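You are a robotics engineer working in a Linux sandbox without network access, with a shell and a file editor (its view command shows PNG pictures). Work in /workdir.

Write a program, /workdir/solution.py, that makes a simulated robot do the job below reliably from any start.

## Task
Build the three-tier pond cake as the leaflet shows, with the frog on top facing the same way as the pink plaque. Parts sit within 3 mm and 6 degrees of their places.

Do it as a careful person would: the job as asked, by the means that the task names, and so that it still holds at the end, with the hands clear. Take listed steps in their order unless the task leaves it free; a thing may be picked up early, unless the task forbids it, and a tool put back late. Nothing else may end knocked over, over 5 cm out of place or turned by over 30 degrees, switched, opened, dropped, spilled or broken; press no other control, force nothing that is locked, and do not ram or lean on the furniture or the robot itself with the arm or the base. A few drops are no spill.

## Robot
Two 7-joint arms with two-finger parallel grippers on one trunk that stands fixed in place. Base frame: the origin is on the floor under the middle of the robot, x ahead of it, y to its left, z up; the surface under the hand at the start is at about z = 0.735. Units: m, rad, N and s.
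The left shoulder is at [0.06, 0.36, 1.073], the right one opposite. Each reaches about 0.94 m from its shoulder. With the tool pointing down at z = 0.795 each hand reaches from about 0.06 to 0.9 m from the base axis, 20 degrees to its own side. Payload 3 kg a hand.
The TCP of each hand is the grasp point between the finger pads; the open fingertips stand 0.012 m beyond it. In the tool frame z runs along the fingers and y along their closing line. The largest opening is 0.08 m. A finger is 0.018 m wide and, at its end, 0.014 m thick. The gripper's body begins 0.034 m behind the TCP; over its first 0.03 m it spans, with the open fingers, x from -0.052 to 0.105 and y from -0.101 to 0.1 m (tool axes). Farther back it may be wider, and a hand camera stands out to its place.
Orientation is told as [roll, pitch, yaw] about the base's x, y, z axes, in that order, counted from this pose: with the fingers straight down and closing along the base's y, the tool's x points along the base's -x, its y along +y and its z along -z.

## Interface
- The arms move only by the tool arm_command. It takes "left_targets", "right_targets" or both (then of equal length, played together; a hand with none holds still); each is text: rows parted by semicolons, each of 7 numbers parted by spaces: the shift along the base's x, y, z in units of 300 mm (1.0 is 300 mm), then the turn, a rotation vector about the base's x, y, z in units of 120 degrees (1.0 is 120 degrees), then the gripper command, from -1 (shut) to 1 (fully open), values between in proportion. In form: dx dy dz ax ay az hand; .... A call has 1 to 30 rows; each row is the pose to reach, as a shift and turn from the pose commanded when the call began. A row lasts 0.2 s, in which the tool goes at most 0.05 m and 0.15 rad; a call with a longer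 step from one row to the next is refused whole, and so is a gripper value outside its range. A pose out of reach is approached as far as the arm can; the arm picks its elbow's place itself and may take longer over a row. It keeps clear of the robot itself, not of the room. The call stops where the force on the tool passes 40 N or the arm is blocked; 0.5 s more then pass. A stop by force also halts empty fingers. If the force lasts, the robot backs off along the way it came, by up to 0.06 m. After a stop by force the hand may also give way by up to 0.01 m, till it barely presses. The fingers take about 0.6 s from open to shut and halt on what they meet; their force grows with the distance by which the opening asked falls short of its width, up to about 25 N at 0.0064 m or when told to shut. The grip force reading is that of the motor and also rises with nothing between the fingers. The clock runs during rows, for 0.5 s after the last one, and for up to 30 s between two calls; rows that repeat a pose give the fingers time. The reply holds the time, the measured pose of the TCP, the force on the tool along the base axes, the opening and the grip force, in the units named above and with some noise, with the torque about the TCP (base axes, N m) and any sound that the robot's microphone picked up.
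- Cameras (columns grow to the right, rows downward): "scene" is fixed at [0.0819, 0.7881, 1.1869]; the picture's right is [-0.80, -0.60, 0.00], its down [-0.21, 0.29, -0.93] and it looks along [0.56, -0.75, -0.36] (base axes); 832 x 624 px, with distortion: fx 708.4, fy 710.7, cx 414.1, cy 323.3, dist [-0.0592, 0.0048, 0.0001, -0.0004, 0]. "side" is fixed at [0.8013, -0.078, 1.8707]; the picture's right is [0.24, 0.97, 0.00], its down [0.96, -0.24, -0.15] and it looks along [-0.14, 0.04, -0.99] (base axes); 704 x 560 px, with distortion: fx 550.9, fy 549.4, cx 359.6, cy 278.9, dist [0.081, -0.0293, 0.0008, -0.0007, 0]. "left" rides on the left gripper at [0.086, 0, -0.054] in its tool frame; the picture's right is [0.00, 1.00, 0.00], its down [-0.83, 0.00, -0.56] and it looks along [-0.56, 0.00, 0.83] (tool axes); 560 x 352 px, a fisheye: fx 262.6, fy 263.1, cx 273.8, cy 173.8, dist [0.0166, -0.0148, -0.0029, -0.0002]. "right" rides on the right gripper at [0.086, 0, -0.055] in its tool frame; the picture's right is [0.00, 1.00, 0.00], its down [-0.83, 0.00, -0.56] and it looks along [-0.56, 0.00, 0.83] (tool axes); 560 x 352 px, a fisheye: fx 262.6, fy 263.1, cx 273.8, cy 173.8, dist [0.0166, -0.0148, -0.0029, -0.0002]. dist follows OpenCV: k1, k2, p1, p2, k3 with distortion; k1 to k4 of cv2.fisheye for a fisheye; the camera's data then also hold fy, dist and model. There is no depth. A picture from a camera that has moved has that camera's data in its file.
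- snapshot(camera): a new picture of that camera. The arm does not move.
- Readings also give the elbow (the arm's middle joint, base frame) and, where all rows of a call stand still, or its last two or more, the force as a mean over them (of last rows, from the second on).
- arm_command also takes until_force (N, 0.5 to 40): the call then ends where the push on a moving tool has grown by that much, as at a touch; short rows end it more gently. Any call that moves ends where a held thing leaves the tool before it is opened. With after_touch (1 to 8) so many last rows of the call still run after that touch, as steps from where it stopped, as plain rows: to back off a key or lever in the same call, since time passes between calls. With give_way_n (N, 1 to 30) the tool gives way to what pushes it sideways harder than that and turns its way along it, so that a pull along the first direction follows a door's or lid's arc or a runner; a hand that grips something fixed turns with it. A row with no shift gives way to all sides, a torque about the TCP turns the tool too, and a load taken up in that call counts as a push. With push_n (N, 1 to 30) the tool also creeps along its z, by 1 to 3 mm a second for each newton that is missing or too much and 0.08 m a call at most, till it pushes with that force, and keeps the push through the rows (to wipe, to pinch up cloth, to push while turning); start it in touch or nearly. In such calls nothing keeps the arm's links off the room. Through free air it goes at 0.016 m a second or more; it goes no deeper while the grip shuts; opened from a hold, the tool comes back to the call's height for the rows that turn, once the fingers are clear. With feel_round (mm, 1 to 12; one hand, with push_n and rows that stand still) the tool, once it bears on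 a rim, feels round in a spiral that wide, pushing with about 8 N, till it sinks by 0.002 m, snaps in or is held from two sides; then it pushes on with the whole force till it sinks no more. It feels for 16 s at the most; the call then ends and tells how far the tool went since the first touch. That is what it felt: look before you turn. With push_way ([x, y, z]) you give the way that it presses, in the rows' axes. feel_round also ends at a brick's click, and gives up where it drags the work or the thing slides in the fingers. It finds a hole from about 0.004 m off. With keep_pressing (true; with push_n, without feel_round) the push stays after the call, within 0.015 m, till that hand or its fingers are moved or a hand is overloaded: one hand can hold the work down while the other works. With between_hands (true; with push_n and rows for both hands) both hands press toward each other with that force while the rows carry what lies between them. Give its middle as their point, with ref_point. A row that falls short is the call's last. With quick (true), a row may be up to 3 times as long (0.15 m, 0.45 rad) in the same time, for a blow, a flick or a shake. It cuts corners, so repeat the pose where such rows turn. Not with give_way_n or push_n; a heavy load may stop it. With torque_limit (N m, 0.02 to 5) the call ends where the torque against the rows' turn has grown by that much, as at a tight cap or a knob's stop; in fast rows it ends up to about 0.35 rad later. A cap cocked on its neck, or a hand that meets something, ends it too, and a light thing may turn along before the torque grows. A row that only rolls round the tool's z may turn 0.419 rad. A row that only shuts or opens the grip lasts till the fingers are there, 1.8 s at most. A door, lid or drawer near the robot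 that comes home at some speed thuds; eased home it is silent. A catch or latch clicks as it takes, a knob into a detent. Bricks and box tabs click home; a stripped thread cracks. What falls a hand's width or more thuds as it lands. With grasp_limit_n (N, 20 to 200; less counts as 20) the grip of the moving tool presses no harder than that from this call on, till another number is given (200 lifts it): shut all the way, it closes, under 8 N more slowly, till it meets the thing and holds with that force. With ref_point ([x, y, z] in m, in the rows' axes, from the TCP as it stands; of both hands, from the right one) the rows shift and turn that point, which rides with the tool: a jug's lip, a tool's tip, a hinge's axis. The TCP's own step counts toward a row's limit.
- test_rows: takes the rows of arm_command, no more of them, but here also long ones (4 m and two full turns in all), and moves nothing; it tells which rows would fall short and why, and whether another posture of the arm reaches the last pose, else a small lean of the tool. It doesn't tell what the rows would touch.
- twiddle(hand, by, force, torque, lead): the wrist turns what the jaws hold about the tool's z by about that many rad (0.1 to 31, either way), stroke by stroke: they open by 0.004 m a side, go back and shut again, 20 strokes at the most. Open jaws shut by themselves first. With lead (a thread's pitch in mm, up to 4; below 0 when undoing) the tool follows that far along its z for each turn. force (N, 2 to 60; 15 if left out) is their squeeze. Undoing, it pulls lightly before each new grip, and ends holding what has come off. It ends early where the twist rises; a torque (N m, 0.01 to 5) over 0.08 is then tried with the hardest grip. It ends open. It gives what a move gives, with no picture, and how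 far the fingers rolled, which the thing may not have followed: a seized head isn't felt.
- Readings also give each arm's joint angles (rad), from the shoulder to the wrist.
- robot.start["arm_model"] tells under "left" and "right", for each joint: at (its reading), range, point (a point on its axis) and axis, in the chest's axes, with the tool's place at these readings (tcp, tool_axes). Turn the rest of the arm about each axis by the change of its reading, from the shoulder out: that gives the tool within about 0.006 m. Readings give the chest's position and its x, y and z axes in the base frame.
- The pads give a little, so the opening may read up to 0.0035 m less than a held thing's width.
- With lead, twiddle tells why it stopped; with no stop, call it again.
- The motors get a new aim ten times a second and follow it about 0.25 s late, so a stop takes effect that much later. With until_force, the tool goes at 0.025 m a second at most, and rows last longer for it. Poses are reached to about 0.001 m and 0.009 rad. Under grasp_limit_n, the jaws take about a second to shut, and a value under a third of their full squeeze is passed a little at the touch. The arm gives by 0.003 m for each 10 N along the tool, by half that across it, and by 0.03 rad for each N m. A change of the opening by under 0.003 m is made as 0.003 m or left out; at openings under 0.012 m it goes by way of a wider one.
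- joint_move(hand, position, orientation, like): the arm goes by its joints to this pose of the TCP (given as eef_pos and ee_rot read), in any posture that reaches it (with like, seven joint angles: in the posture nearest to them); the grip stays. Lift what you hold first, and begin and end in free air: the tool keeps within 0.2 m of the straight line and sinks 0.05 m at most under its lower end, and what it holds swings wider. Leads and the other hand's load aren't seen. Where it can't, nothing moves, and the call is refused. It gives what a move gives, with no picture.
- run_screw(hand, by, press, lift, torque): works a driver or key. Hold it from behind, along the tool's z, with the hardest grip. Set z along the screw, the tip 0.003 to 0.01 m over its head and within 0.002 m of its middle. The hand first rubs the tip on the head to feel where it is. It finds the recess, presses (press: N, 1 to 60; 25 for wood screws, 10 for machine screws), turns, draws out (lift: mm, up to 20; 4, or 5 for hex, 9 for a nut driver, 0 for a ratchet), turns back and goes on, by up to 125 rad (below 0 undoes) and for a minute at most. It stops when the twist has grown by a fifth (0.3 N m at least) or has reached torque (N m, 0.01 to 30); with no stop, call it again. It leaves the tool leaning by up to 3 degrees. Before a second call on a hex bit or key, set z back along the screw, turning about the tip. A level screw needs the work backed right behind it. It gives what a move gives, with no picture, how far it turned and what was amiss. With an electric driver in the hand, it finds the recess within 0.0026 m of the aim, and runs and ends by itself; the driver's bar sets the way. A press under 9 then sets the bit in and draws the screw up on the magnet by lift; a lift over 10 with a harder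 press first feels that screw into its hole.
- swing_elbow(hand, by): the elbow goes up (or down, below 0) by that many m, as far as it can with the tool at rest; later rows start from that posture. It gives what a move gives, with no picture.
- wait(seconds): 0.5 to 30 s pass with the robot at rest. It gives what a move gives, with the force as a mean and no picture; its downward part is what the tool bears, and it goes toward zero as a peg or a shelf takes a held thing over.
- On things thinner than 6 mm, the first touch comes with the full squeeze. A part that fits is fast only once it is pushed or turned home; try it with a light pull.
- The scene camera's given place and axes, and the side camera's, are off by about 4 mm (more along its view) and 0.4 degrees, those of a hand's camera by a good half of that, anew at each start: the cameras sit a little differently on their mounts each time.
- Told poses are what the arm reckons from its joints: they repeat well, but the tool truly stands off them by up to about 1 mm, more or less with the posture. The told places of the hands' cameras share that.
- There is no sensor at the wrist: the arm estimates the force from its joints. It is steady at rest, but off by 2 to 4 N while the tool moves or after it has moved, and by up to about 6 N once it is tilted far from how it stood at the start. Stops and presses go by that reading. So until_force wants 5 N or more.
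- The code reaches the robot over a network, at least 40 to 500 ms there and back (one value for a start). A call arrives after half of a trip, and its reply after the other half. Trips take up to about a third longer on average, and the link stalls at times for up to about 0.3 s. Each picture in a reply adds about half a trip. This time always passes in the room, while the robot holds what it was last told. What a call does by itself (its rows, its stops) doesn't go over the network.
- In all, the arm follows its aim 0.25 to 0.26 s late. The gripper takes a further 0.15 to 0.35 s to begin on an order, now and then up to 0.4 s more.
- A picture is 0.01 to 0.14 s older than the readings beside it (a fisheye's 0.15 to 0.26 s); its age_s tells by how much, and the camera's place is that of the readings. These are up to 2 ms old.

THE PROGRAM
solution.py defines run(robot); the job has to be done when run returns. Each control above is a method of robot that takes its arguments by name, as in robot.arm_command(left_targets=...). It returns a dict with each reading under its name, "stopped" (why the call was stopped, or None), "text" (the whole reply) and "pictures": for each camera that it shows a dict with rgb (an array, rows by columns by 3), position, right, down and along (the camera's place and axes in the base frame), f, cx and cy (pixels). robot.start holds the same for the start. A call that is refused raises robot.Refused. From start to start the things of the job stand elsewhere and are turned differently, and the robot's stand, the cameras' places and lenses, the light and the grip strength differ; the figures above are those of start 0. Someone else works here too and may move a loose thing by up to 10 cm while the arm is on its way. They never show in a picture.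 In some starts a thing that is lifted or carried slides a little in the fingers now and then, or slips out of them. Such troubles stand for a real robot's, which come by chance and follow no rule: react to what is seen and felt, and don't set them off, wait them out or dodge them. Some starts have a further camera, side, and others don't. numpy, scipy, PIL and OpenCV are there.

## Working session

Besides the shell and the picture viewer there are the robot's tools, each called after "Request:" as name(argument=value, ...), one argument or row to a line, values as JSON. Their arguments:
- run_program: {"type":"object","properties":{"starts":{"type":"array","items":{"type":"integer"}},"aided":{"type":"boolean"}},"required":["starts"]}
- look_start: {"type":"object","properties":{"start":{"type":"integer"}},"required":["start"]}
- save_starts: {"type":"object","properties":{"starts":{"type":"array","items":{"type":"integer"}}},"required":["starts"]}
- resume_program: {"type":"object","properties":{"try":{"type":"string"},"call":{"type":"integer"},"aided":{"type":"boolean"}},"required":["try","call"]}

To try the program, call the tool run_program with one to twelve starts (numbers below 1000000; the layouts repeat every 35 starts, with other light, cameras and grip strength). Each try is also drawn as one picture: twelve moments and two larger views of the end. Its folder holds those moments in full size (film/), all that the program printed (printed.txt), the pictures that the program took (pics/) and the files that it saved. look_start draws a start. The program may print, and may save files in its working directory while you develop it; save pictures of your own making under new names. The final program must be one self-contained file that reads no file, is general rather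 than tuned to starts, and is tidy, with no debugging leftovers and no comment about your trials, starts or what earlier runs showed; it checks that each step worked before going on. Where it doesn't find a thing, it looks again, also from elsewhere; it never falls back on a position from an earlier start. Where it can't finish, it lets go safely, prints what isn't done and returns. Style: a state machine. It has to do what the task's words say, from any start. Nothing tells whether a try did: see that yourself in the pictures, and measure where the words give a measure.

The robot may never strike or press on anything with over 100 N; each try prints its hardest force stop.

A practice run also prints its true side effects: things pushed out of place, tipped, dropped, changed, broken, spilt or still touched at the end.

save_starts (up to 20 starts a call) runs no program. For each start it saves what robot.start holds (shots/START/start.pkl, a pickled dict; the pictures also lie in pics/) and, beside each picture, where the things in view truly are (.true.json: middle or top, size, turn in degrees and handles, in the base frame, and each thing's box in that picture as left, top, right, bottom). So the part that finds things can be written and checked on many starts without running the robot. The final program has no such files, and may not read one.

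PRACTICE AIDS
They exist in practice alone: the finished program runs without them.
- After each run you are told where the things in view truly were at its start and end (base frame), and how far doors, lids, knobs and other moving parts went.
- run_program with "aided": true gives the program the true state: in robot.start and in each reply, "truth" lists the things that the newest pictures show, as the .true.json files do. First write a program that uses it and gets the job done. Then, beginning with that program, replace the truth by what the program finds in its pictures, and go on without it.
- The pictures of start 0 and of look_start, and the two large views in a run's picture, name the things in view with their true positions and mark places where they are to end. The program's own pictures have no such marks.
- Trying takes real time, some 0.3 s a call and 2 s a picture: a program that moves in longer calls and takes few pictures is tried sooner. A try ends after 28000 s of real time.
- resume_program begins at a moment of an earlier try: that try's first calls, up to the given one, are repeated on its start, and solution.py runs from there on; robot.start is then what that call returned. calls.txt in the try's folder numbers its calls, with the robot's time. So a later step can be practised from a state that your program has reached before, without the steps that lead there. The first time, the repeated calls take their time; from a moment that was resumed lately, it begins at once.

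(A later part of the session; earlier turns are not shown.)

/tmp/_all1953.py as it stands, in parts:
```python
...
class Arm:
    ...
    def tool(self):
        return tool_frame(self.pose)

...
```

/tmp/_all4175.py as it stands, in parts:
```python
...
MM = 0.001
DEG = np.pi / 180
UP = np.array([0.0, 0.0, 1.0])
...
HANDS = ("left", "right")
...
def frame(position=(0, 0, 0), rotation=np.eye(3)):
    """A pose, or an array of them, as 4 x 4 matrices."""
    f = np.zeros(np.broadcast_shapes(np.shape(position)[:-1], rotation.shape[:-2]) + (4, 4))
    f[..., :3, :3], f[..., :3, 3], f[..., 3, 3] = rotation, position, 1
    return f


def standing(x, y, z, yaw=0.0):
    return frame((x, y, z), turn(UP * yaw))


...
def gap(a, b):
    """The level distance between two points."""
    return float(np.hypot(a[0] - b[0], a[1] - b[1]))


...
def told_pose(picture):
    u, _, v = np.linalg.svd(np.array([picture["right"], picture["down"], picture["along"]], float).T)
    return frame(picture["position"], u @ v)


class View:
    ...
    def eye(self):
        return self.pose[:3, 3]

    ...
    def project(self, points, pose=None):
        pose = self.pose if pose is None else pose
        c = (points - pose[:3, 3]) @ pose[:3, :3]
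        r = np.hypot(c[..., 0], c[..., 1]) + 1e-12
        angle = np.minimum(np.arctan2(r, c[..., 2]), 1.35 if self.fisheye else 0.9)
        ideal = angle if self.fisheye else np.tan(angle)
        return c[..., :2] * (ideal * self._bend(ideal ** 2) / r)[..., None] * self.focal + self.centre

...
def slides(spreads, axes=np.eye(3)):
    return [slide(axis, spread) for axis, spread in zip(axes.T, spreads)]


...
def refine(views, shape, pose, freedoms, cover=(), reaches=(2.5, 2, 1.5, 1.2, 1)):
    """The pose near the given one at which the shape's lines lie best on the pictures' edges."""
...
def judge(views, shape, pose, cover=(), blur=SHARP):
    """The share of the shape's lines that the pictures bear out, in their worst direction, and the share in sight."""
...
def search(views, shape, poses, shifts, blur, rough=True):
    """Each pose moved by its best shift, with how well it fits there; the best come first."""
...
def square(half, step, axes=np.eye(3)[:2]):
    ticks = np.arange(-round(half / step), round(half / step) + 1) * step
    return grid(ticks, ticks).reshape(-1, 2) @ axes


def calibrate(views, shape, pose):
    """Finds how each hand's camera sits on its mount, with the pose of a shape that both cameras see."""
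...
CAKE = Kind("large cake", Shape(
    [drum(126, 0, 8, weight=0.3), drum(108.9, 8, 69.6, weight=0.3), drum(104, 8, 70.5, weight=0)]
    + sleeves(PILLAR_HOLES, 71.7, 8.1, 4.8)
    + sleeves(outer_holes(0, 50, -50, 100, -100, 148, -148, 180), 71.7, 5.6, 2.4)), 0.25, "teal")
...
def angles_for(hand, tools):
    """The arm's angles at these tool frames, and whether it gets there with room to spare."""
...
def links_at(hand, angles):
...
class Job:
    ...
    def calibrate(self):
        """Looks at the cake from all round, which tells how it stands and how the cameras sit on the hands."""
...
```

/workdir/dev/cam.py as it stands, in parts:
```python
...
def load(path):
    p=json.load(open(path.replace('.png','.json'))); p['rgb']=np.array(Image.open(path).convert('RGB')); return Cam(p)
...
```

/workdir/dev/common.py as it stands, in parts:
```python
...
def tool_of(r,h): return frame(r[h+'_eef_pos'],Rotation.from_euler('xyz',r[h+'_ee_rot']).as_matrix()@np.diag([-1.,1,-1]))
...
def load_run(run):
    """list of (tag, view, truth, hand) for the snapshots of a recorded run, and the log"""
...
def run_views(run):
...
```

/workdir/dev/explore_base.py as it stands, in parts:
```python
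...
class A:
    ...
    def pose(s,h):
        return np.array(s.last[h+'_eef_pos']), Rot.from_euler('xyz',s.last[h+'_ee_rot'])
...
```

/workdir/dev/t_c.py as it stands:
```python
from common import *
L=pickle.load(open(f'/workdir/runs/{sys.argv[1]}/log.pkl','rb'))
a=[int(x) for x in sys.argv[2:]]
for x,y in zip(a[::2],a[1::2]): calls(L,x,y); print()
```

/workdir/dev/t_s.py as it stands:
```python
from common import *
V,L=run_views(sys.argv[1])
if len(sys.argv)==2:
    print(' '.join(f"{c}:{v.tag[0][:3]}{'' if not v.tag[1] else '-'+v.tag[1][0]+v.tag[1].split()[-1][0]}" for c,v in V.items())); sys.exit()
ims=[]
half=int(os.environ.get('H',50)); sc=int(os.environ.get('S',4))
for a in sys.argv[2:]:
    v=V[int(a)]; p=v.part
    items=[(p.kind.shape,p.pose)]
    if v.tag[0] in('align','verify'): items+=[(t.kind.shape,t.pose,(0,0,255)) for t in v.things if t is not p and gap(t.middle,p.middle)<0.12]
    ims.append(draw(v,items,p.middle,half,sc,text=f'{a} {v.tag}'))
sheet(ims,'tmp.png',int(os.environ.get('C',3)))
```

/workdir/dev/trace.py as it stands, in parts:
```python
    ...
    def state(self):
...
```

View /workdir/pics/tmp.png

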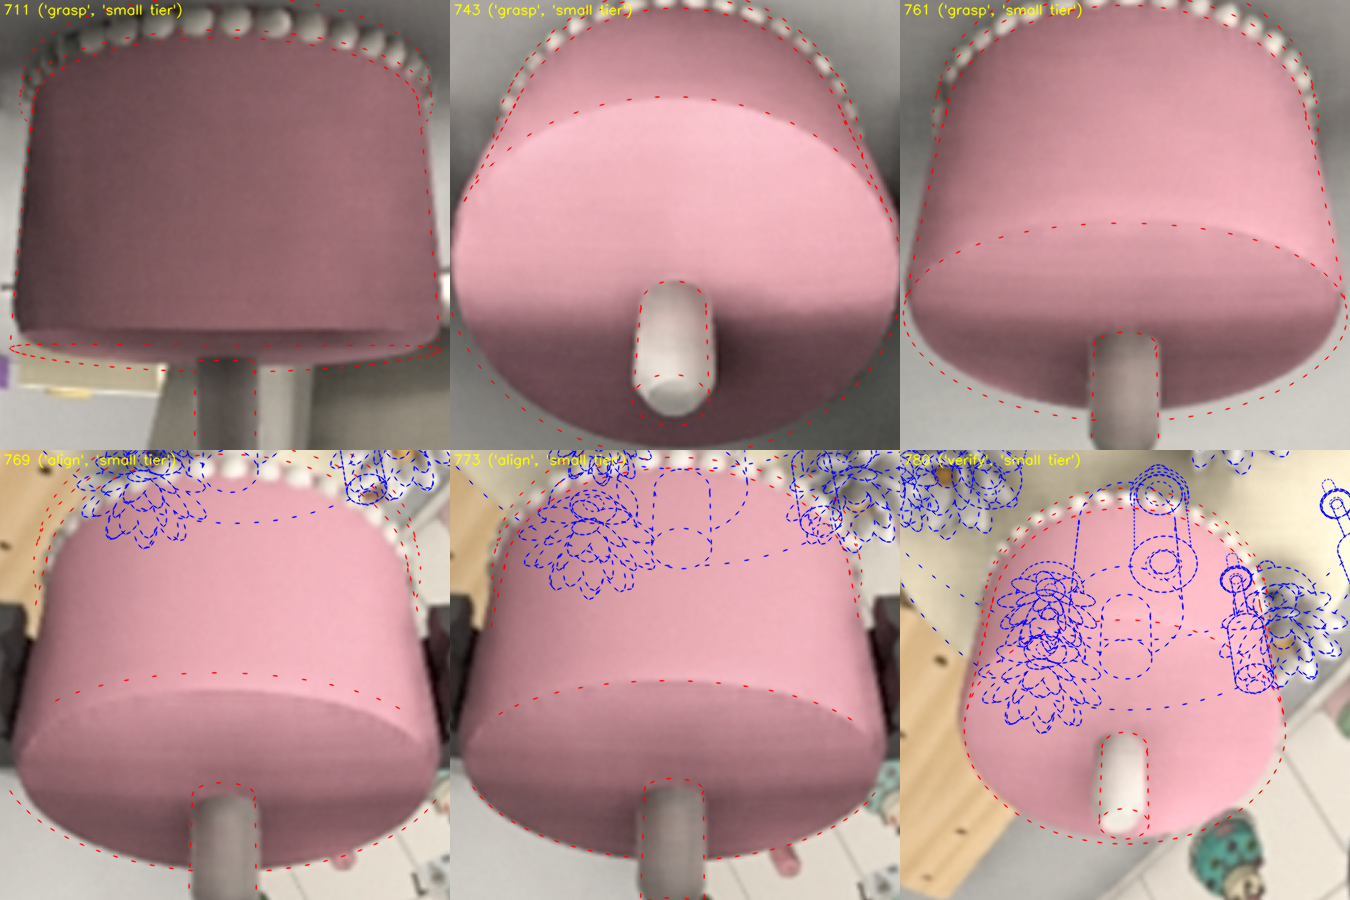

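```bash
cd /workdir/dev; export OPENBLAS_NUM_THREADS=1; H=75 S=3 python t_s.py 015_start0 170 178 183 215 383 648; cp ../pics/tmp.png ../pics/tmp2.png; cat fitmodel.py m_parts.py
```

```text
from common import *
def fit_dims(make,x0,sig,items,mounts=None,reaches=(4,4,3,3,3,2,2,2,1.5,1.5,1.2,1,1)):
    """items: list of dict(views,pose,free). Fits dims + poses (+ mounts per hand)."""
    x0=np.array(x0,float); sig=np.array(sig,float)*np.ones(len(x0))
    MF=slides([2*MM]*3)+pivots([0.3*DEG]*3,np.zeros(3))
    keys=sorted({getattr(v,'mk',v.hand) for it in items for v in it['views']}) if mounts else []
    n=len(x0); off=[n]
    for it in items: off.append(off[-1]+len(it['free']))
    a=np.zeros(off[-1]+6*len(keys))
    for reach in reaches:
        x=x0+a[:n]*sig; S=make(x); rows=[]
        others=[make(x+0.01*sig*np.eye(n)[k]) for k in range(n)]
        for i,it in enumerate(items):
            it['fit']=pose=motion(it['free'],a[off[i]:off[i+1]])@it['pose']
            for v in it['views']:
                if keys:
                    m=off[-1]+6*keys.index(getattr(v,'mk',v.hand)); v.pose=v.told@motion(MF,a[m:m+6])
                t=Trace(v,S,pose); R=np.zeros((len(t.points),len(a)))
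                R[:,off[i]:off[i+1]]=t.rates(it['free'])
                if keys: R[:,m:m+6]=t.rates([-v.pose@G@np.linalg.inv(v.pose) for G in MF])
                loc=apply(np.linalg.inv(pose),t.points)
                U=apply(S.unmaps,loc)  # P,N,3
                rr=np.sqrt(dot(U*S.round,U)); d=np.maximum(rr,(abs(U)*(1-S.round)).max(-1))
                isdisc=np.array([s.form=='disc' for s in S.solids])[:,None]
                own=np.where(isdisc,abs(rr-1)+1e-3*abs(U[...,2]),abs(d-1)+1e-7).argmin(0); u=U[own,np.arange(len(own))]
                for k,O in enumerate(others):
                    q=np.einsum('nij,nj->ni',O.maps[own][:,:3,:3],u)+O.maps[own][:,:3,3]
                    R[:,k]=dot(v.project(apply(pose,q))-t.pixels,t.normals)*100
                rows.append((R,*t.misses(reach)))
        a=solve(rows,a)
    x=x0+a[:n]*sig
    if keys: print('mounts',{k:np.round(a[off[-1]+6*i:off[-1]+6*i+6]*[2,2,2,.3,.3,.3],2) for i,k in enumerate(keys)})
    return x,make(x)
from fitmodel import *
np.set_printoptions(precision=1,suppress=True,linewidth=200)
def cake(p=(126,7,108,70.5,5.3,71,2.9,71)):
    rb,hb,r,h,hi,zi,ho,zo=p
    S=[drum(rb,0,hb,weight=0.3),drum(r,hb,h,weight=0.3)]
    for at in ring_of(4,42.5,np.pi/4): S+=[disc(8.1,71.7,at),disc(hi,zi,at,0.5)]
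    for a in (0,50,-50,100,-100,148,-148,180):
        at=88*heading(np.array(a*DEG))[:2]; S+=[disc(5.6,71.7,at),disc(ho,zo,at,0.5)]
    return Shape(S)
RUNS={}
def get(s):
    if s not in RUNS:
        V,L=load_run(f'011_start{s}')
        t=[t for t in L[0][2]['truth'] if 'large' in t['name']][0]
        pose=standing(*t['centre'][:2],0.735,(t['yaw']-90)*DEG)
        f=f'/tmp/mounts{s}.pkl'
        if not os.path.exists(f):
            pickle.dump(calibrate([v for v in V if v.tag[0] in('calib','survey') and gap(v.eye,pose[:3,3])<0.3],cake(),pose),open(f,'wb'))
        fit,M=pickle.load(open(f,'rb'))
        for v in V: v.pose=v.told@M[v.hand]
        RUNS[s]=(V,L,fit,pose,M)
    return RUNS[s]
STARTS=(2,26,9,12,14,33)
def items_of(name,top,n=99,near=0.22):
    out=[]
    for s in STARTS:
        V=get(s)[0]
        for v in V:
            if v.tag[0]=='close' and name in v.tag[1]:
                t=[t for t in v.truth if name in t['name'] and gap(t['centre'],v.tag[2])<0.002]
                if not t or abs(t[0]['foot_top_z'][1]-0.735-top*MM)>0.002 or t[0]['tilt']>5: continue
                t=t[0]; pose=standing(*t['centre'][:2],0.735,(t['yaw']-90)*DEG)
                vs=[v]+[w for w in V if w is not v and w.tag[0]=='close' and np.linalg.norm(w.eye-t['centre'])<near and any(gap(u['centre'],t['centre'])<0.002 for u in w.truth) and w.sample(w.valid,w.project(np.array(t['centre'])))>0.9][:2]
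                out.append(dict(views=vs,pose=pose,free=slides([0.6*MM,0.6*MM,0.2*MM])+[pivot(UP,pose[:3,3],0.4*DEG)]))
    return out[:n]
if __name__=='__main__':
    items=[]
    for s in STARTS:
        V,L,fit,pose,M=get(s)
        print(s,(fit-pose)[:3,3]*1000,{h:np.r_[M[h][:3,3]*1000,Rotation.from_matrix(M[h][:3,:3]).as_rotvec()/DEG*10] for h in M})
        items.append(dict(views=[v for v in V if v.tag[0] in('calib','survey') and gap(v.eye,pose[:3,3])<0.35],pose=fit,free=slides([0.1*MM]*2)))
    x,S=fit_dims(cake,(126,7,108,70.5,5.3,71.3,2.9,71.3),0.7,items,reaches=(2,2,1.5,1,1)); print(x)
    ims=[draw(v,[(S,items[k]['fit'])],items[k]['pose'][:3,3]+[0,0,0.05],130,2) for k in (0,1,2) for v in items[k]['views'][:2]]
    sheet(ims,'o.png',3)
```

View /workdir/pics/tmp2.png

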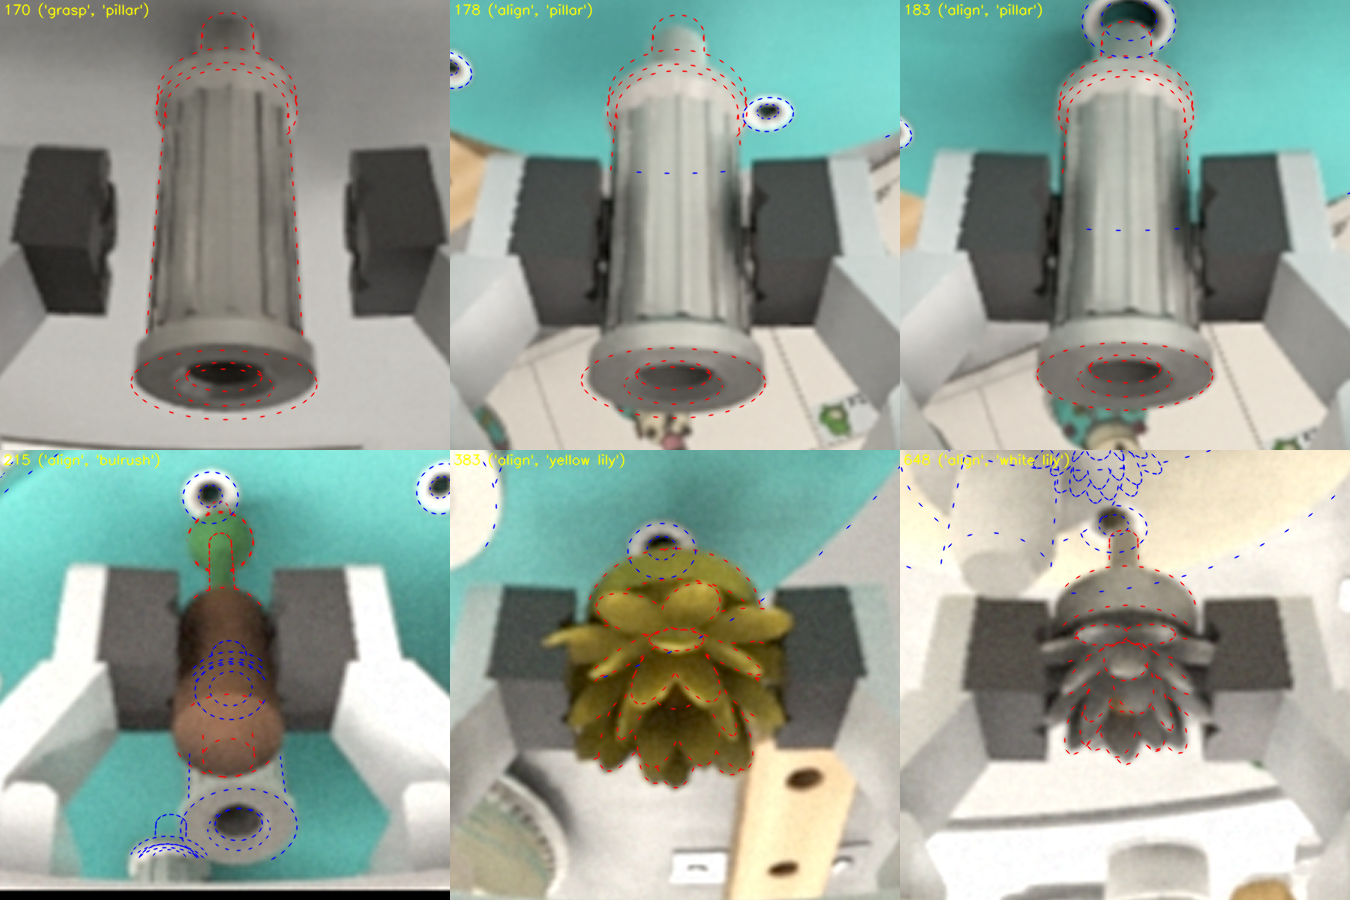

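```bash
cd /workdir/dev; export OPENBLAS_NUM_THREADS=1; python t_c.py 015_start0 201 226; python - <<'E'
from common import *
V,L=run_views('015_start0')
for c in (202,205,210,215,225):
    v=V[c]; print(c,np.round(v.tool[:3,3]*1000,1),'foot',np.round(v.part.pose[:3,3]*1000,1),'seat',np.round(v.state['seat'][:3,3]*1000,1),np.round(v.part.pose[:3,2],3), np.round(v.state['grip'][:3,3]*1000,1))
E
```

```text
201 arm_c carry r 2 {} t306.4 [759.7  66.4 888.3] [ 1.000e-03  4.100e-01 -2.882e+00] F [0.  0.2 0.2] o12.6 
202 snap right ('align', 'bulrush')
203 arm_c align r 2 {} t308.0 [762.5  67.2 885.3] [ 1.000e-03  4.100e-01 -2.882e+00] F [0.8 1.1 0.9] o12.6 
204 arm_c align r 2 {} t309.0 [761.3  64.7 871.3] [ 1.000e-03  4.100e-01 -2.882e+00] F [1.5 0.3 0.9] o12.6 
205 snap right ('align', 'bulrush')
206 arm_c align r 2 {} t310.6 [762.8  68.  871.5] [ 1.000e-03  4.100e-01 -2.882e+00] F [0.9 0.4 1.5] o12.6 
207 arm_c align r 2 {} t311.7 [760.9  64.9 870.6] [ 1.000e-03  4.100e-01 -2.882e+00] F [2.3 0.6 2.2] o12.6 
208 arm_c align r 2 {} t312.8 [761.5  64.3 871.7] [ 0.009  0.411 -2.875] F [ 1.8 -0.3  1.6] o12.6 
209 arm_c align r 2 {} t313.9 [761.8  65.9 871.1] [ 0.009  0.411 -2.873] F [1.6 0.4 1.6] o12.6 
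210 snap right ('align', 'bulrush')
211 arm_c align r 2 {} t315.5 [762.5  66.7 871.2] [ 0.     0.41  -2.885] F [ 1.3 -0.4  0.7] o12.6 
212 arm_c align r 2 {} t316.6 [761.2  65.6 870.9] [ 0.     0.408 -2.885] F [1.5 0.4 0.9] o12.6 
213 arm_c align r 2 {} t317.7 [761.6  64.7 870.7] [ 0.009  0.412 -2.873] F [ 1.9  1.2 -0.2] o12.6 
214 arm_c align r 2 {} t318.8 [760.9  65.6 871. ] [ 0.009  0.412 -2.882] F [1.6 0.6 0.3] o12.6 
215 snap right ('align', 'bulrush')
216 arm_c align r 2 {} t320.4 [762.7  66.7 871.9] [-2.000e-03  4.080e-01 -2.887e+00] F [0.1 0.5 0.1] o12.6 
217 arm_c align r 2 {} t321.5 [761.   65.5 870.9] [ 0.009  0.412 -2.873] F [0.7 1.1 0.1] o12.6 
218 arm_c align r 2 {} t322.6 [761.8  64.8 870.9] [ 2.000e-03  4.100e-01 -2.882e+00] F [0.7 0.5 0.4] o12.6 
219 arm_c align r 2 {} t323.7 [760.3  64.9 871.1] [ 2.000e-03  4.100e-01 -2.882e+00] F [1.8 0.9 1. ] o12.6 
220 arm_c insert r 2 {} t324.8 [761.6  64.7 869.9] [ 2.000e-03  4.100e-01 -2.882e+00] F [2.3 0.9 1.9] o12.6 
221 arm_c insert r 2 {} t325.9 [760.8  65.8 869.9] [ 0.011  0.414 -2.878] F [2.7 1.4 1.3] o12.6 
222 arm_c insert r 2 {} t327.0 [761.7  64.9 869.7] [ 2.000e-03  4.100e-01 -2.881e+00] F [1.2 0.8 0. ] o12.6 
223 arm_c insert r 10 {'until_force': 6} t328.7 [761.5  65.9 866. ] [-0.003  0.417 -2.884] F [1.1 0.8 1.6] o12.6 stopped in row 5 (right hand): the force on the tool changed by as much as was asked; the commanded pose now lies on the row's line, as far along as the tool got
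224 arm_c insert r 2 {} t329.8 [762.   64.3 870.9] [ 0.     0.408 -2.881] F [1.7 0.4 0.4] o12.6 
225 snap right ('align', 'bulrush')

202 [758.4  63.9 888. ] foot [758.1  63.6 826.9] seat [758.9  66.4 791. ] [-0.002  0.004  1.   ] [-24.8  -0.   55.8]
205 [760.2  62.4 870.9] foot [758.8  62.6 809.9] seat [759.9  65.1 791. ] [0. 0. 1.] [-25.6  -0.7  55.5]
210 [760.5  63.5 870.6] foot [759.3  63.4 809.6] seat [760.1  65.2 791. ] [-0.004  0.004  1.   ] [-25.6  -0.8  55.5]
215 [759.8  63.3 870.6] foot [758.6  63.2 809.6] seat [759.9  65.3 791. ] [-0.003  0.004  1.   ] [-25.6  -0.9  55.4]
225 [761.   62.1 870.5] foot [759.5  62.4 809.5] seat [759.8  65.2 791. ] [ 0.001 -0.002  1.   ] [-25.5  -0.8  55.4]
```

```bash
cd /workdir/dev; export OPENBLAS_NUM_THREADS=1; python - <<'E'
from common import *
np.set_printoptions(precision=2,suppress=True,linewidth=200)
V,L=load_run('015_start0')
for h in HANDS:
    A=[];B=[]
    for v in V:
        if v.hand!=h: continue
        r=next(L[i][2] for i in range(v.call,0,-1) if h+'_eef_pos' in L[i][2]); t=tool_of(r,h)
        d=np.linalg.inv(t)@v.told
        if len(A)<14: print(v.call,v.tag[0],np.array(r[h+'_ee_rot']),d[:3,3]*1000,Rotation.from_matrix(d[:3,:3]).as_rotvec()*1000)
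        A.append(np.c_[t[:3,:3],np.eye(3)]);B.append(v.told[:3,3]-t[:3,3])
    A=np.concatenate(A);B=np.concatenate(B); x=np.linalg.lstsq(A,B,rcond=None)[0]; print(h,x*1000,'res',(A@x-B).std()*1000)
print([k for k in L[205][2]], L[205][2]['pictures'])
E
```

```text
3 orient [ 0.  0. -0.] [ 86.6    0.54 -53.9 ] [-466.62 -468.42 1519.53]
10 calibrate [-0.    0.    1.05] [ 85.68   1.17 -54.23] [-467.21 -467.02 1520.47]
13 calibrate [ 0.    0.   -0.53] [ 86.85  -0.09 -54.03] [-468.89 -469.75 1519.36]
16 calibrate [ 0.    0.   -2.36] [ 85.14  -1.11 -54.26] [-469.11 -467.62 1518.8 ]
45 survey [ 0.   -0.26  0.  ] [ 86.71   0.42 -54.32] [-468.04 -469.11 1518.56]
48 survey [-0.  0.  0.] [ 86.6    0.62 -54.  ] [-466.64 -468.7  1520.03]
51 survey [-0.  0.  0.] [ 86.71   0.32 -54.13] [-468.07 -469.9  1519.4 ]
54 survey [-0.  0.  0.] [ 86.81   0.32 -53.73] [-467.65 -470.56 1519.59]
57 survey [-0.  0.  0.] [ 86.6    0.32 -53.9 ] [-466.14 -468.86 1520.16]
77 approach [0.   0.42 3.14] [ 84.39  -0.61 -54.76] [-468.99 -465.41 1521.29]
83 grasp [-0.    0.42 -3.14] [ 84.68  -0.63 -54.46] [-467.98 -466.53 1519.33]
88 align [ 0.    0.42 -0.52] [ 86.38  -0.17 -53.72] [-468.67 -469.29 1519.25]
91 align [-0.    0.42 -0.53] [ 86.14  -0.38 -53.61] [-467.12 -470.54 1518.24]
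97 verify [-0.01  0.41 -0.52] [ 86.15  -0.09 -53.51] [-467.19 -468.74 1520.15]
left [ 85.62  -0.01 -54.51  -0.98   0.42  -0.49] res 0.15841848263269206
6 orient [0. 0. 0.] [ 86.4  -0.9 -54.7] [-467.18 -468.57 1519.8 ]
20 calibrate [ 0.    0.   -1.05] [ 85.07  -1.5  -54.4 ] [-469.26 -468.42 1519.66]
23 calibrate [0.   0.   0.52] [ 86.79  -0.76 -54.74] [-466.66 -467.04 1519.17]
26 calibrate [0.   0.   2.36] [ 85.81   1.46 -54.63] [-466.98 -467.68 1520.31]
29 survey [ 0.    0.   -1.83] [ 84.57  -0.62 -54.56] [-470.37 -468.51 1518.96]
32 survey [ 0.   -0.26 -1.31] [ 85.01  -1.23 -54.58] [-468.66 -468.42 1519.24]
35 survey [-0.   -0.26 -0.78] [ 85.58  -1.35 -54.41] [-468.69 -468.92 1518.44]
38 survey [ 0.    0.   -0.79] [ 85.56  -1.24 -54.6 ] [-467.82 -468.72 1518.94]
41 survey [ 0.    0.   -0.79] [ 85.63  -1.4  -54.6 ] [-468.13 -468.8  1518.04]
62 survey [ 0.  0. -0.] [ 86.5   -0.75 -54.8 ] [-467.24 -469.85 1519.16]
66 survey [0.   0.   1.57] [ 86.8    1.25 -54.6 ] [-466.46 -467.93 1520.51]
70 survey [0.   0.   1.57] [ 86.7   1.  -54.3] [-467.24 -467.3  1520.02]
73 survey [0.   0.   1.57] [ 86.6   0.7 -54.4] [-466.85 -467.09 1519.72]
194 approach [0.   0.42 0.79] [ 86.95  -0.15 -54.2 ] [-466.44 -469.05 1520.37]
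right [ 85.65  -0.01 -54.64  -0.83  -0.99  -0.04] res 0.1723608612708098
['stopped', 'text', 'taken', 'pictures', 'wall', 'state'] {'right': {'position': array([0.82, 0.08, 0.96]), 'right': array([ 0.26, -0.97,  0.  ]), 'down': array([-0.95, -0.25,  0.19]), 'along': array([-0.18, -0.05, -0.98]), 'f': 262.6, 'cx': 273.8, 'cy': 173.8, 'fy': 263.1, 'dist': array([ 0.02, -0.01, -0.  , -0.  ]), 'model': 'fisheye', 'age_s': 0.204}}
```

```bash
cd /workdir/dev; export OPENBLAS_NUM_THREADS=1; cat > t_cal.py <<'E'
from common import *
np.set_printoptions(precision=1,suppress=True,linewidth=200)
for run in sys.argv[1:]:
    V,L=load_run(run); s=int(run.split('start')[1])
    t=[t for t in (L[0][2].get('truth') or load_truth(s)) if 'large' in t['name']][0]
    true=standing(*t['centre'][:2],0.735,(t['yaw']-90)*DEG)
    C={h:np.linalg.inv(tool_of(L[0][2],h))@told_pose(L[0][2]['pictures'][h]) for h in HANDS}
    V=[v for v in V if v.hand in HANDS]
    cal=[v for v in V if v.tag[0][:5]=='calib']; oth=[v for v in V if v.tag[0] in('survey','orient','close') and gap(v.eye,true[:3,3])<0.25][:10]
    for mode in(0,1):
        if mode:
            for v in V: v.told=v.tool@C[v.hand]
        pose,M=calibrate(cal,CAKE.shape,true)
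        res=[]
        for v in cal+oth:
            v.pose=v.told@M[v.hand]
            if judge([v],CAKE.shape,pose).shown<0.3: continue
            p=search([v],CAKE.shape,[pose],square(0.005,0.001),1.2,rough=False)[0][1]
            res.append((refine([v],CAKE.shape,p,slides([3*MM]*2))-pose)[:2,3]*1000)
        res=np.array(res)
        print(run,mode,'cake-true',(pose-true)[:2,3]*1000,'res cal %.2f other %.2f'%(np.sqrt((res[:6]**2).sum(1).mean()),np.sqrt((res[6:]**2).sum(1).mean())),{h[0]:np.r_[M[h][:3,3]*1000,Rotation.from_matrix(M[h][:3,:3]).as_rotvec()/DEG] for h in M})
E
python t_cal.py 015_start0 014_start1 011_start2 011_start9 011_start12 011_start14 011_start26 011_start33
```

```text
015_start0 0 cake-true [-0.8 -0.7] res cal 0.80 other 2.30 {'l': array([ 1.6, -0.1,  1.8,  0.1, -0.1,  0.1]), 'r': array([-1.7,  0.1, -2.2,  0.1, -0.1, -0.3])}
015_start0 1 cake-true [ 0.1 -0.3] res cal 0.18 other 2.21 {'l': array([ 1.5,  0.4,  1.9,  0.1, -0. ,  0.2]), 'r': array([-1.2,  0.7, -1.6,  0.2, -0. , -0.2])}
014_start1 0 cake-true [0.6 0.1] res cal 0.60 other 0.94 {'l': array([ 0.2, -1.9,  0.9,  0.2,  0. ,  0.2]), 'r': array([ 1.2,  0.3,  2.8,  0.2, -0.1,  0.2])}
014_start1 1 cake-true [0.2 0.5] res cal 0.11 other 1.01 {'l': array([ 0.3, -2.1,  0.9,  0.2,  0.1,  0.1]), 'r': array([0.7, 0.1, 2.5, 0.1, 0.1, 0.1])}
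011_start2 0 cake-true [-0.4  1.4] res cal 1.63 other 3.23 {'l': array([ 1.4, -1. ,  0.8,  0.1,  0. , -0.3]), 'r': array([-1.1,  1. ,  0.8, -0.2,  0.1,  0.1])}
011_start2 1 cake-true [-0.4  0.3] res cal 0.83 other 2.29 {'l': array([ 0.8, -1.6,  1.7,  0.1,  0. ,  0.2]), 'r': array([-2.5,  1.1,  0.5, -0.1,  0.1,  0.2])}
011_start9 0 cake-true [-0.3  1.3] res cal 0.94 other 2.82 {'l': array([ 0.2, -0.2,  1.7,  0.4, -0.1,  0. ]), 'r': array([ 0.2,  1.5,  4.9,  0.2, -0.2, -0.1])}
011_start9 1 cake-true [0.  0.1] res cal 0.56 other 2.87 {'l': array([-0.8, -0.3,  2. ,  0.3, -0.2,  0.1]), 'r': array([-1.5,  1.7,  5. ,  0.1, -0.1, -0.1])}
011_start12 0 cake-true [0.7 0.2] res cal 0.94 other 1.77 {'l': array([ 1.2,  0.8, -4.2,  0.4,  0.2, -0.1]), 'r': array([ 1.9, -3.4,  0.8,  0.3,  0.2,  0.2])}
011_start12 1 cake-true [-0.2 -0.1] res cal 0.36 other 2.63 {'l': array([ 1.7,  0.5, -4.7,  0.5,  0.1, -0. ]), 'r': array([ 1.3, -4.3,  0.7,  0.3,  0.2,  0.3])}
011_start14 0 cake-true [0.9 0.5] res cal 1.18 other 1.64 {'l': array([ 0.4,  1.9,  1.9, -0. , -0. , -0.2]), 'r': array([ 0.8, -1. ,  1.1,  0.1, -0.1,  0.2])}
011_start14 1 cake-true [-0.1  0.1] res cal 0.39 other 1.66 {'l': array([-0.1,  1.6,  1.4,  0.1, -0. , -0.2]), 'r': array([ 0.3, -1.6,  0.8,  0.2, -0.1,  0.2])}
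011_start26 0 cake-true [-0.9  1.1] res cal 0.81 other 3.44 {'l': array([-1.5,  0.8,  4.3,  0.3,  0. ,  0.1]), 'r': array([ 0.1, -1.8, -2.7,  0.1,  0.2,  0.1])}
011_start26 1 cake-true [-0.1 -0.1] res cal 0.22 other 3.34 {'l': array([-1.6, -0.5,  4.3,  0.1, -0. , -0. ]), 'r': array([-0.9, -1. , -2.1,  0. ,  0.1, -0. ])}
011_start33 0 cake-true [-0.5  0.5] res cal 0.71 other 2.24 {'l': array([ 0.2,  0.2,  1.2,  0.1,  0. , -0. ]), 'r': array([-0.6, -0.6, -2.6,  0.1, -0.2,  0. ])}
011_start33 1 cake-true [0.1 0. ] res cal 0.12 other 1.59 {'l': array([-0.2,  0.2,  1.4,  0.1,  0. , -0.1]), 'r': array([-0.7,  0.1, -1.9,  0.1, -0.2,  0.1])}
```

```bash
cd /workdir/dev; export OPENBLAS_NUM_THREADS=1; cat > t_cal2.py <<'E'
from common import *
np.set_printoptions(precision=1,suppress=True,linewidth=200)
for run in sys.argv[1:]:
    V,L=load_run(run); s=int(run.split('start')[1])
    t=[t for t in (L[0][2].get('truth') or load_truth(s)) if 'large' in t['name']][0]
    true=standing(*t['centre'][:2],0.735,(t['yaw']-90)*DEG)
    C={h:np.linalg.inv(tool_of(L[0][2],h))@told_pose(L[0][2]['pictures'][h]) for h in HANDS}
    V=[v for v in V if v.hand in HANDS]
    for v in V: v.told=v.tool@C[v.hand]
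    cal=[v for v in V if v.tag[0][:5]=='calib']; oth=[v for v in V if v.tag[0] in('survey','orient','close') and gap(v.eye,true[:3,3])<0.3][:14]
    pose,M=calibrate(cal,CAKE.shape,true)
    for v in cal+oth:
        v.pose=v.told@M[v.hand]
        sh=judge([v],CAKE.shape,pose).shown
        if sh<0.3: continue
        p=search([v],CAKE.shape,[pose],square(0.008,0.001),1.2,rough=False)[0][1]
        p=refine([v],CAKE.shape,p,slides([3*MM]*2)); c=pose[:3,3]+UP*0.07
        print(v.call,v.hand[0],v.tag[0],'dist %.0f'%(np.linalg.norm(v.eye-c)*1000),'px',v.project(c)-v.centre,'res mm',(p-pose)[:2,3]*1000,'px',v.project(c+(p-pose)[:3,3])-v.project(c),'shown %.2f q %.2f'%(sh,judge([v],CAKE.shape,p).quality))
E
python t_cal2.py 015_start0 011_start26
```

```text
10 l calibrate dist 178 px [ -0.8 -56.8] res mm [0.2 0. ] px [-0.3  0.2] shown 0.83 q 1.41
13 l calibrate dist 178 px [ -0.7 -59.9] res mm [-0.   0.1] px [ 0.1 -0.1] shown 0.81 q 1.45
16 l calibrate dist 177 px [ -4.4 -60.6] res mm [ 0.1 -0. ] px [ 0.2 -0.1] shown 0.83 q 1.50
20 r calibrate dist 182 px [  5.2 -61.1] res mm [-0.2 -0. ] px [-0.3 -0.1] shown 0.83 q 1.39
23 r calibrate dist 183 px [  5.1 -56.9] res mm [-0.   0.1] px [0.1 0. ] shown 0.83 q 1.33
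26 r calibrate dist 183 px [  1.2 -56.6] res mm [-0.2 -0.1] px [0.3 0.1] shown 0.83 q 1.33
38 r survey dist 289 px [202.5 -69. ] res mm [-0.4 -1.3] px [-1.   0.5] shown 0.84 q 0.87
41 r survey dist 315 px [11. 73.] res mm [-1.2  0.2] px [-0.6 -0.5] shown 0.99 q 0.83
45 l survey dist 189 px [-150.1 -193.1] res mm [1.2 1. ] px [1.6 1.2] shown 0.42 q 1.41
54 l survey dist 258 px [-87.6 160.7] res mm [-4.2  1. ] px [-0.2 -1.5] shown 0.61 q 0.57
57 l survey dist 271 px [130.1 152.1] res mm [0.3 0.2] px [0.1 0.1] shown 0.67 q 0.57
73 r survey dist 220 px [ -8.1 151.1] res mm [-0.   0.3] px [0.  0.1] shown 0.66 q 0.57
14 l calib dist 175 px [  0.8 -36.2] res mm [ 0.  -0.3] px [-0.3 -0.4] shown 0.86 q 1.35
16 l calib dist 174 px [  1.4 -38. ] res mm [0.  0.2] px [ 0.3 -0.1] shown 0.87 q 1.39
18 l calib dist 175 px [  0.7 -37.8] res mm [-0.2 -0.2] px [-0.   0.4] shown 0.87 q 1.47
60 r calib dist 182 px [ -1.3 -32.9] res mm [-0.   0.1] px [-0.  -0.1] shown 0.89 q 1.42
62 r calib dist 183 px [ -0.3 -33. ] res mm [0.  0.2] px [0.2 0.2] shown 0.89 q 1.36
64 r calib dist 183 px [ -1.  -31.9] res mm [0.1 0. ] px [-0.1 -0. ] shown 0.90 q 1.39
10 l survey dist 234 px [-160.9 -122.7] res mm [0.7 0.6] px [0.7 0.7] shown 0.68 q 1.21
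12 l survey dist 323 px [-109.4   64.1] res mm [-1.2  0.9] px [ 0.4 -0.6] shown 0.88 q 0.83
21 l close dist 264 px [  0.6 188.1] res mm [-4.   1.4] px [ 0.5 -1.1] shown 0.45 q 0.63
25 l close dist 278 px [-219.4  104.6] res mm [-4.6  2.6] px [ 1.4 -0.9] shown 0.61 q 0.63
33 l close dist 220 px [-294.3  -24.2] res mm [-2.6  3.6] px [ 1.2 -2.2] shown 0.47 q 0.58
56 r survey dist 240 px [ 154.6 -105.6] res mm [0.2 0.1] px [0.1 0.2] shown 0.75 q 1.07
58 r survey dist 331 px [105.8  63.6] res mm [-1.   0.1] px [ 0.3 -0.6] shown 0.87 q 0.87
67 r close dist 235 px [-252.8   71.9] res mm [-4.8 -1. ] px [ 2.4 -0. ] shown 0.59 q 0.60
```

```bash
cd /workdir/dev; export OPENBLAS_NUM_THREADS=1; python - <<'E'
from common import *
np.set_printoptions(precision=2,suppress=True,linewidth=200)
L=pickle.load(open('/workdir/runs/015_start0/log.pkl','rb'))
prev={}
for i,(n,kw,r,tag) in enumerate(L):
    if n=='joint_move':
        h=kw['hand']; like=np.array(kw['like']); q=np.array(r.get(h+'_joint angles',like*np.nan))
        if abs(q-like).max()>0.12 or 'refused' in r or abs(like-prev[h]).max()>2.6: print(i,h,'from',prev[h],'like',like,'err',q-like, r.get('t',0)-t)
    for h in HANDS:
        if h+'_joint angles' in r: prev[h]=np.array(r[h+'_joint angles']); t=r['t']
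print([j['range'] for j in L[0][2]['arm_model']['left']['joints']] if 'joints' in L[0][2]['arm_model']['left'] else L[0][2]['arm_model']['left'])
h='left'; a=angles_for(h,tool_of(L[748][2],h))[0]; kw=L[749][1]
b=angles_for(h,frame(kw['position'],Rotation.from_euler('xyz',kw['orientation']).as_matrix()@np.diag([-1.,1,-1])))[0]
print(a,b); print(links_at(h,np.linspace(a,b,9)).tool[:,:3,3])
E
```

```text
27 right from [ 0.55  0.71  0.04  1.42 -0.03  1.01 -1.77] like [-0.08  0.1   0.    2.28 -0.    0.76  1.76] err [ 0.1   0.   -0.1   0.    0.02 -0.01 -0.01] 7.899999999999999
86 left from [ 0.04  0.99  0.07  1.06 -0.14  0.68 -2.98] like [ 0.49  0.84  0.    1.14 -0.02  1.58 -0.03] err [ 0.02  0.   -0.03 -0.01  0.02  0.01 -0.01] 4.900000000000006
735 left from [ 0.24  1.07 -0.01  1.12 -0.15  0.58  0.35] like [ 0.25  1.08  0.    1.1  -0.35  0.62 -2.39] err [-0.01 -0.    0.01  0.01 -0.02 -0.    0.01] 4.600000000000023
749 left from [ 0.23  0.86  0.05  1.04 -0.3   0.89 -2.48] like [0.4  0.59 0.   1.39 0.44 1.24 1.29] err [nan nan nan nan nan nan nan] -1003.8
{'at': [0.29688, -0.10681, 0.08343, 2.11132, 0.0096, 1.13638, 0.3749], 'range': [[-2.86234, 2.86234], [-1.72788, 1.72788], [-2.86234, 2.86234], [0.10472, 3.03687], [-2.86234, 2.86234], [-0.57596, 3.12414], [-3.64774, 2.07694]], 'point': [[0.06, 0.36, 0.0], [0.06, 0.36, 0.0], [0.0278, 0.3699, 0.3142], [0.104, 0.3394, 0.323], [0.46, 0.1981, 0.2363], [0.46, 0.1981, 0.2363], [0.5419, 0.1658, 0.1293]], 'axis': [[0.0, 0.0, -1.0], [0.2925, 0.9563, 0.0], [0.1019, -0.0312, -0.9943], [0.3707, 0.9287, 0.0089], [-0.844, 0.3329, 0.4206], [0.367, 0.9302, 0.0001], [-0.0002, 0.0, 1.0]], 'slides': [False, False, False, False, False, False, False], 'tcp': [0.5419, 0.1658, 0.0293], 'tool_axes': [[-1.0, 0.0008, -0.0002], [0.0008, 1.0, 0.0], [0.0002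, 0.0, -1.0]]}
[-0.26  0.46  0.12  0.26  0.89 -2.49] [-0.4   0.72  0.2  -0.44  1.24  1.29]
[[0.88 0.17 1.01]
 [0.86 0.15 1.01]
 [0.83 0.13 1.  ]
 [0.81 0.12 1.  ]
 [0.79 0.1  1.  ]
 [0.76 0.08 1.  ]
 [0.74 0.06 1.  ]
 [0.71 0.04 1.  ]
 [0.68 0.02 1.01]]
```

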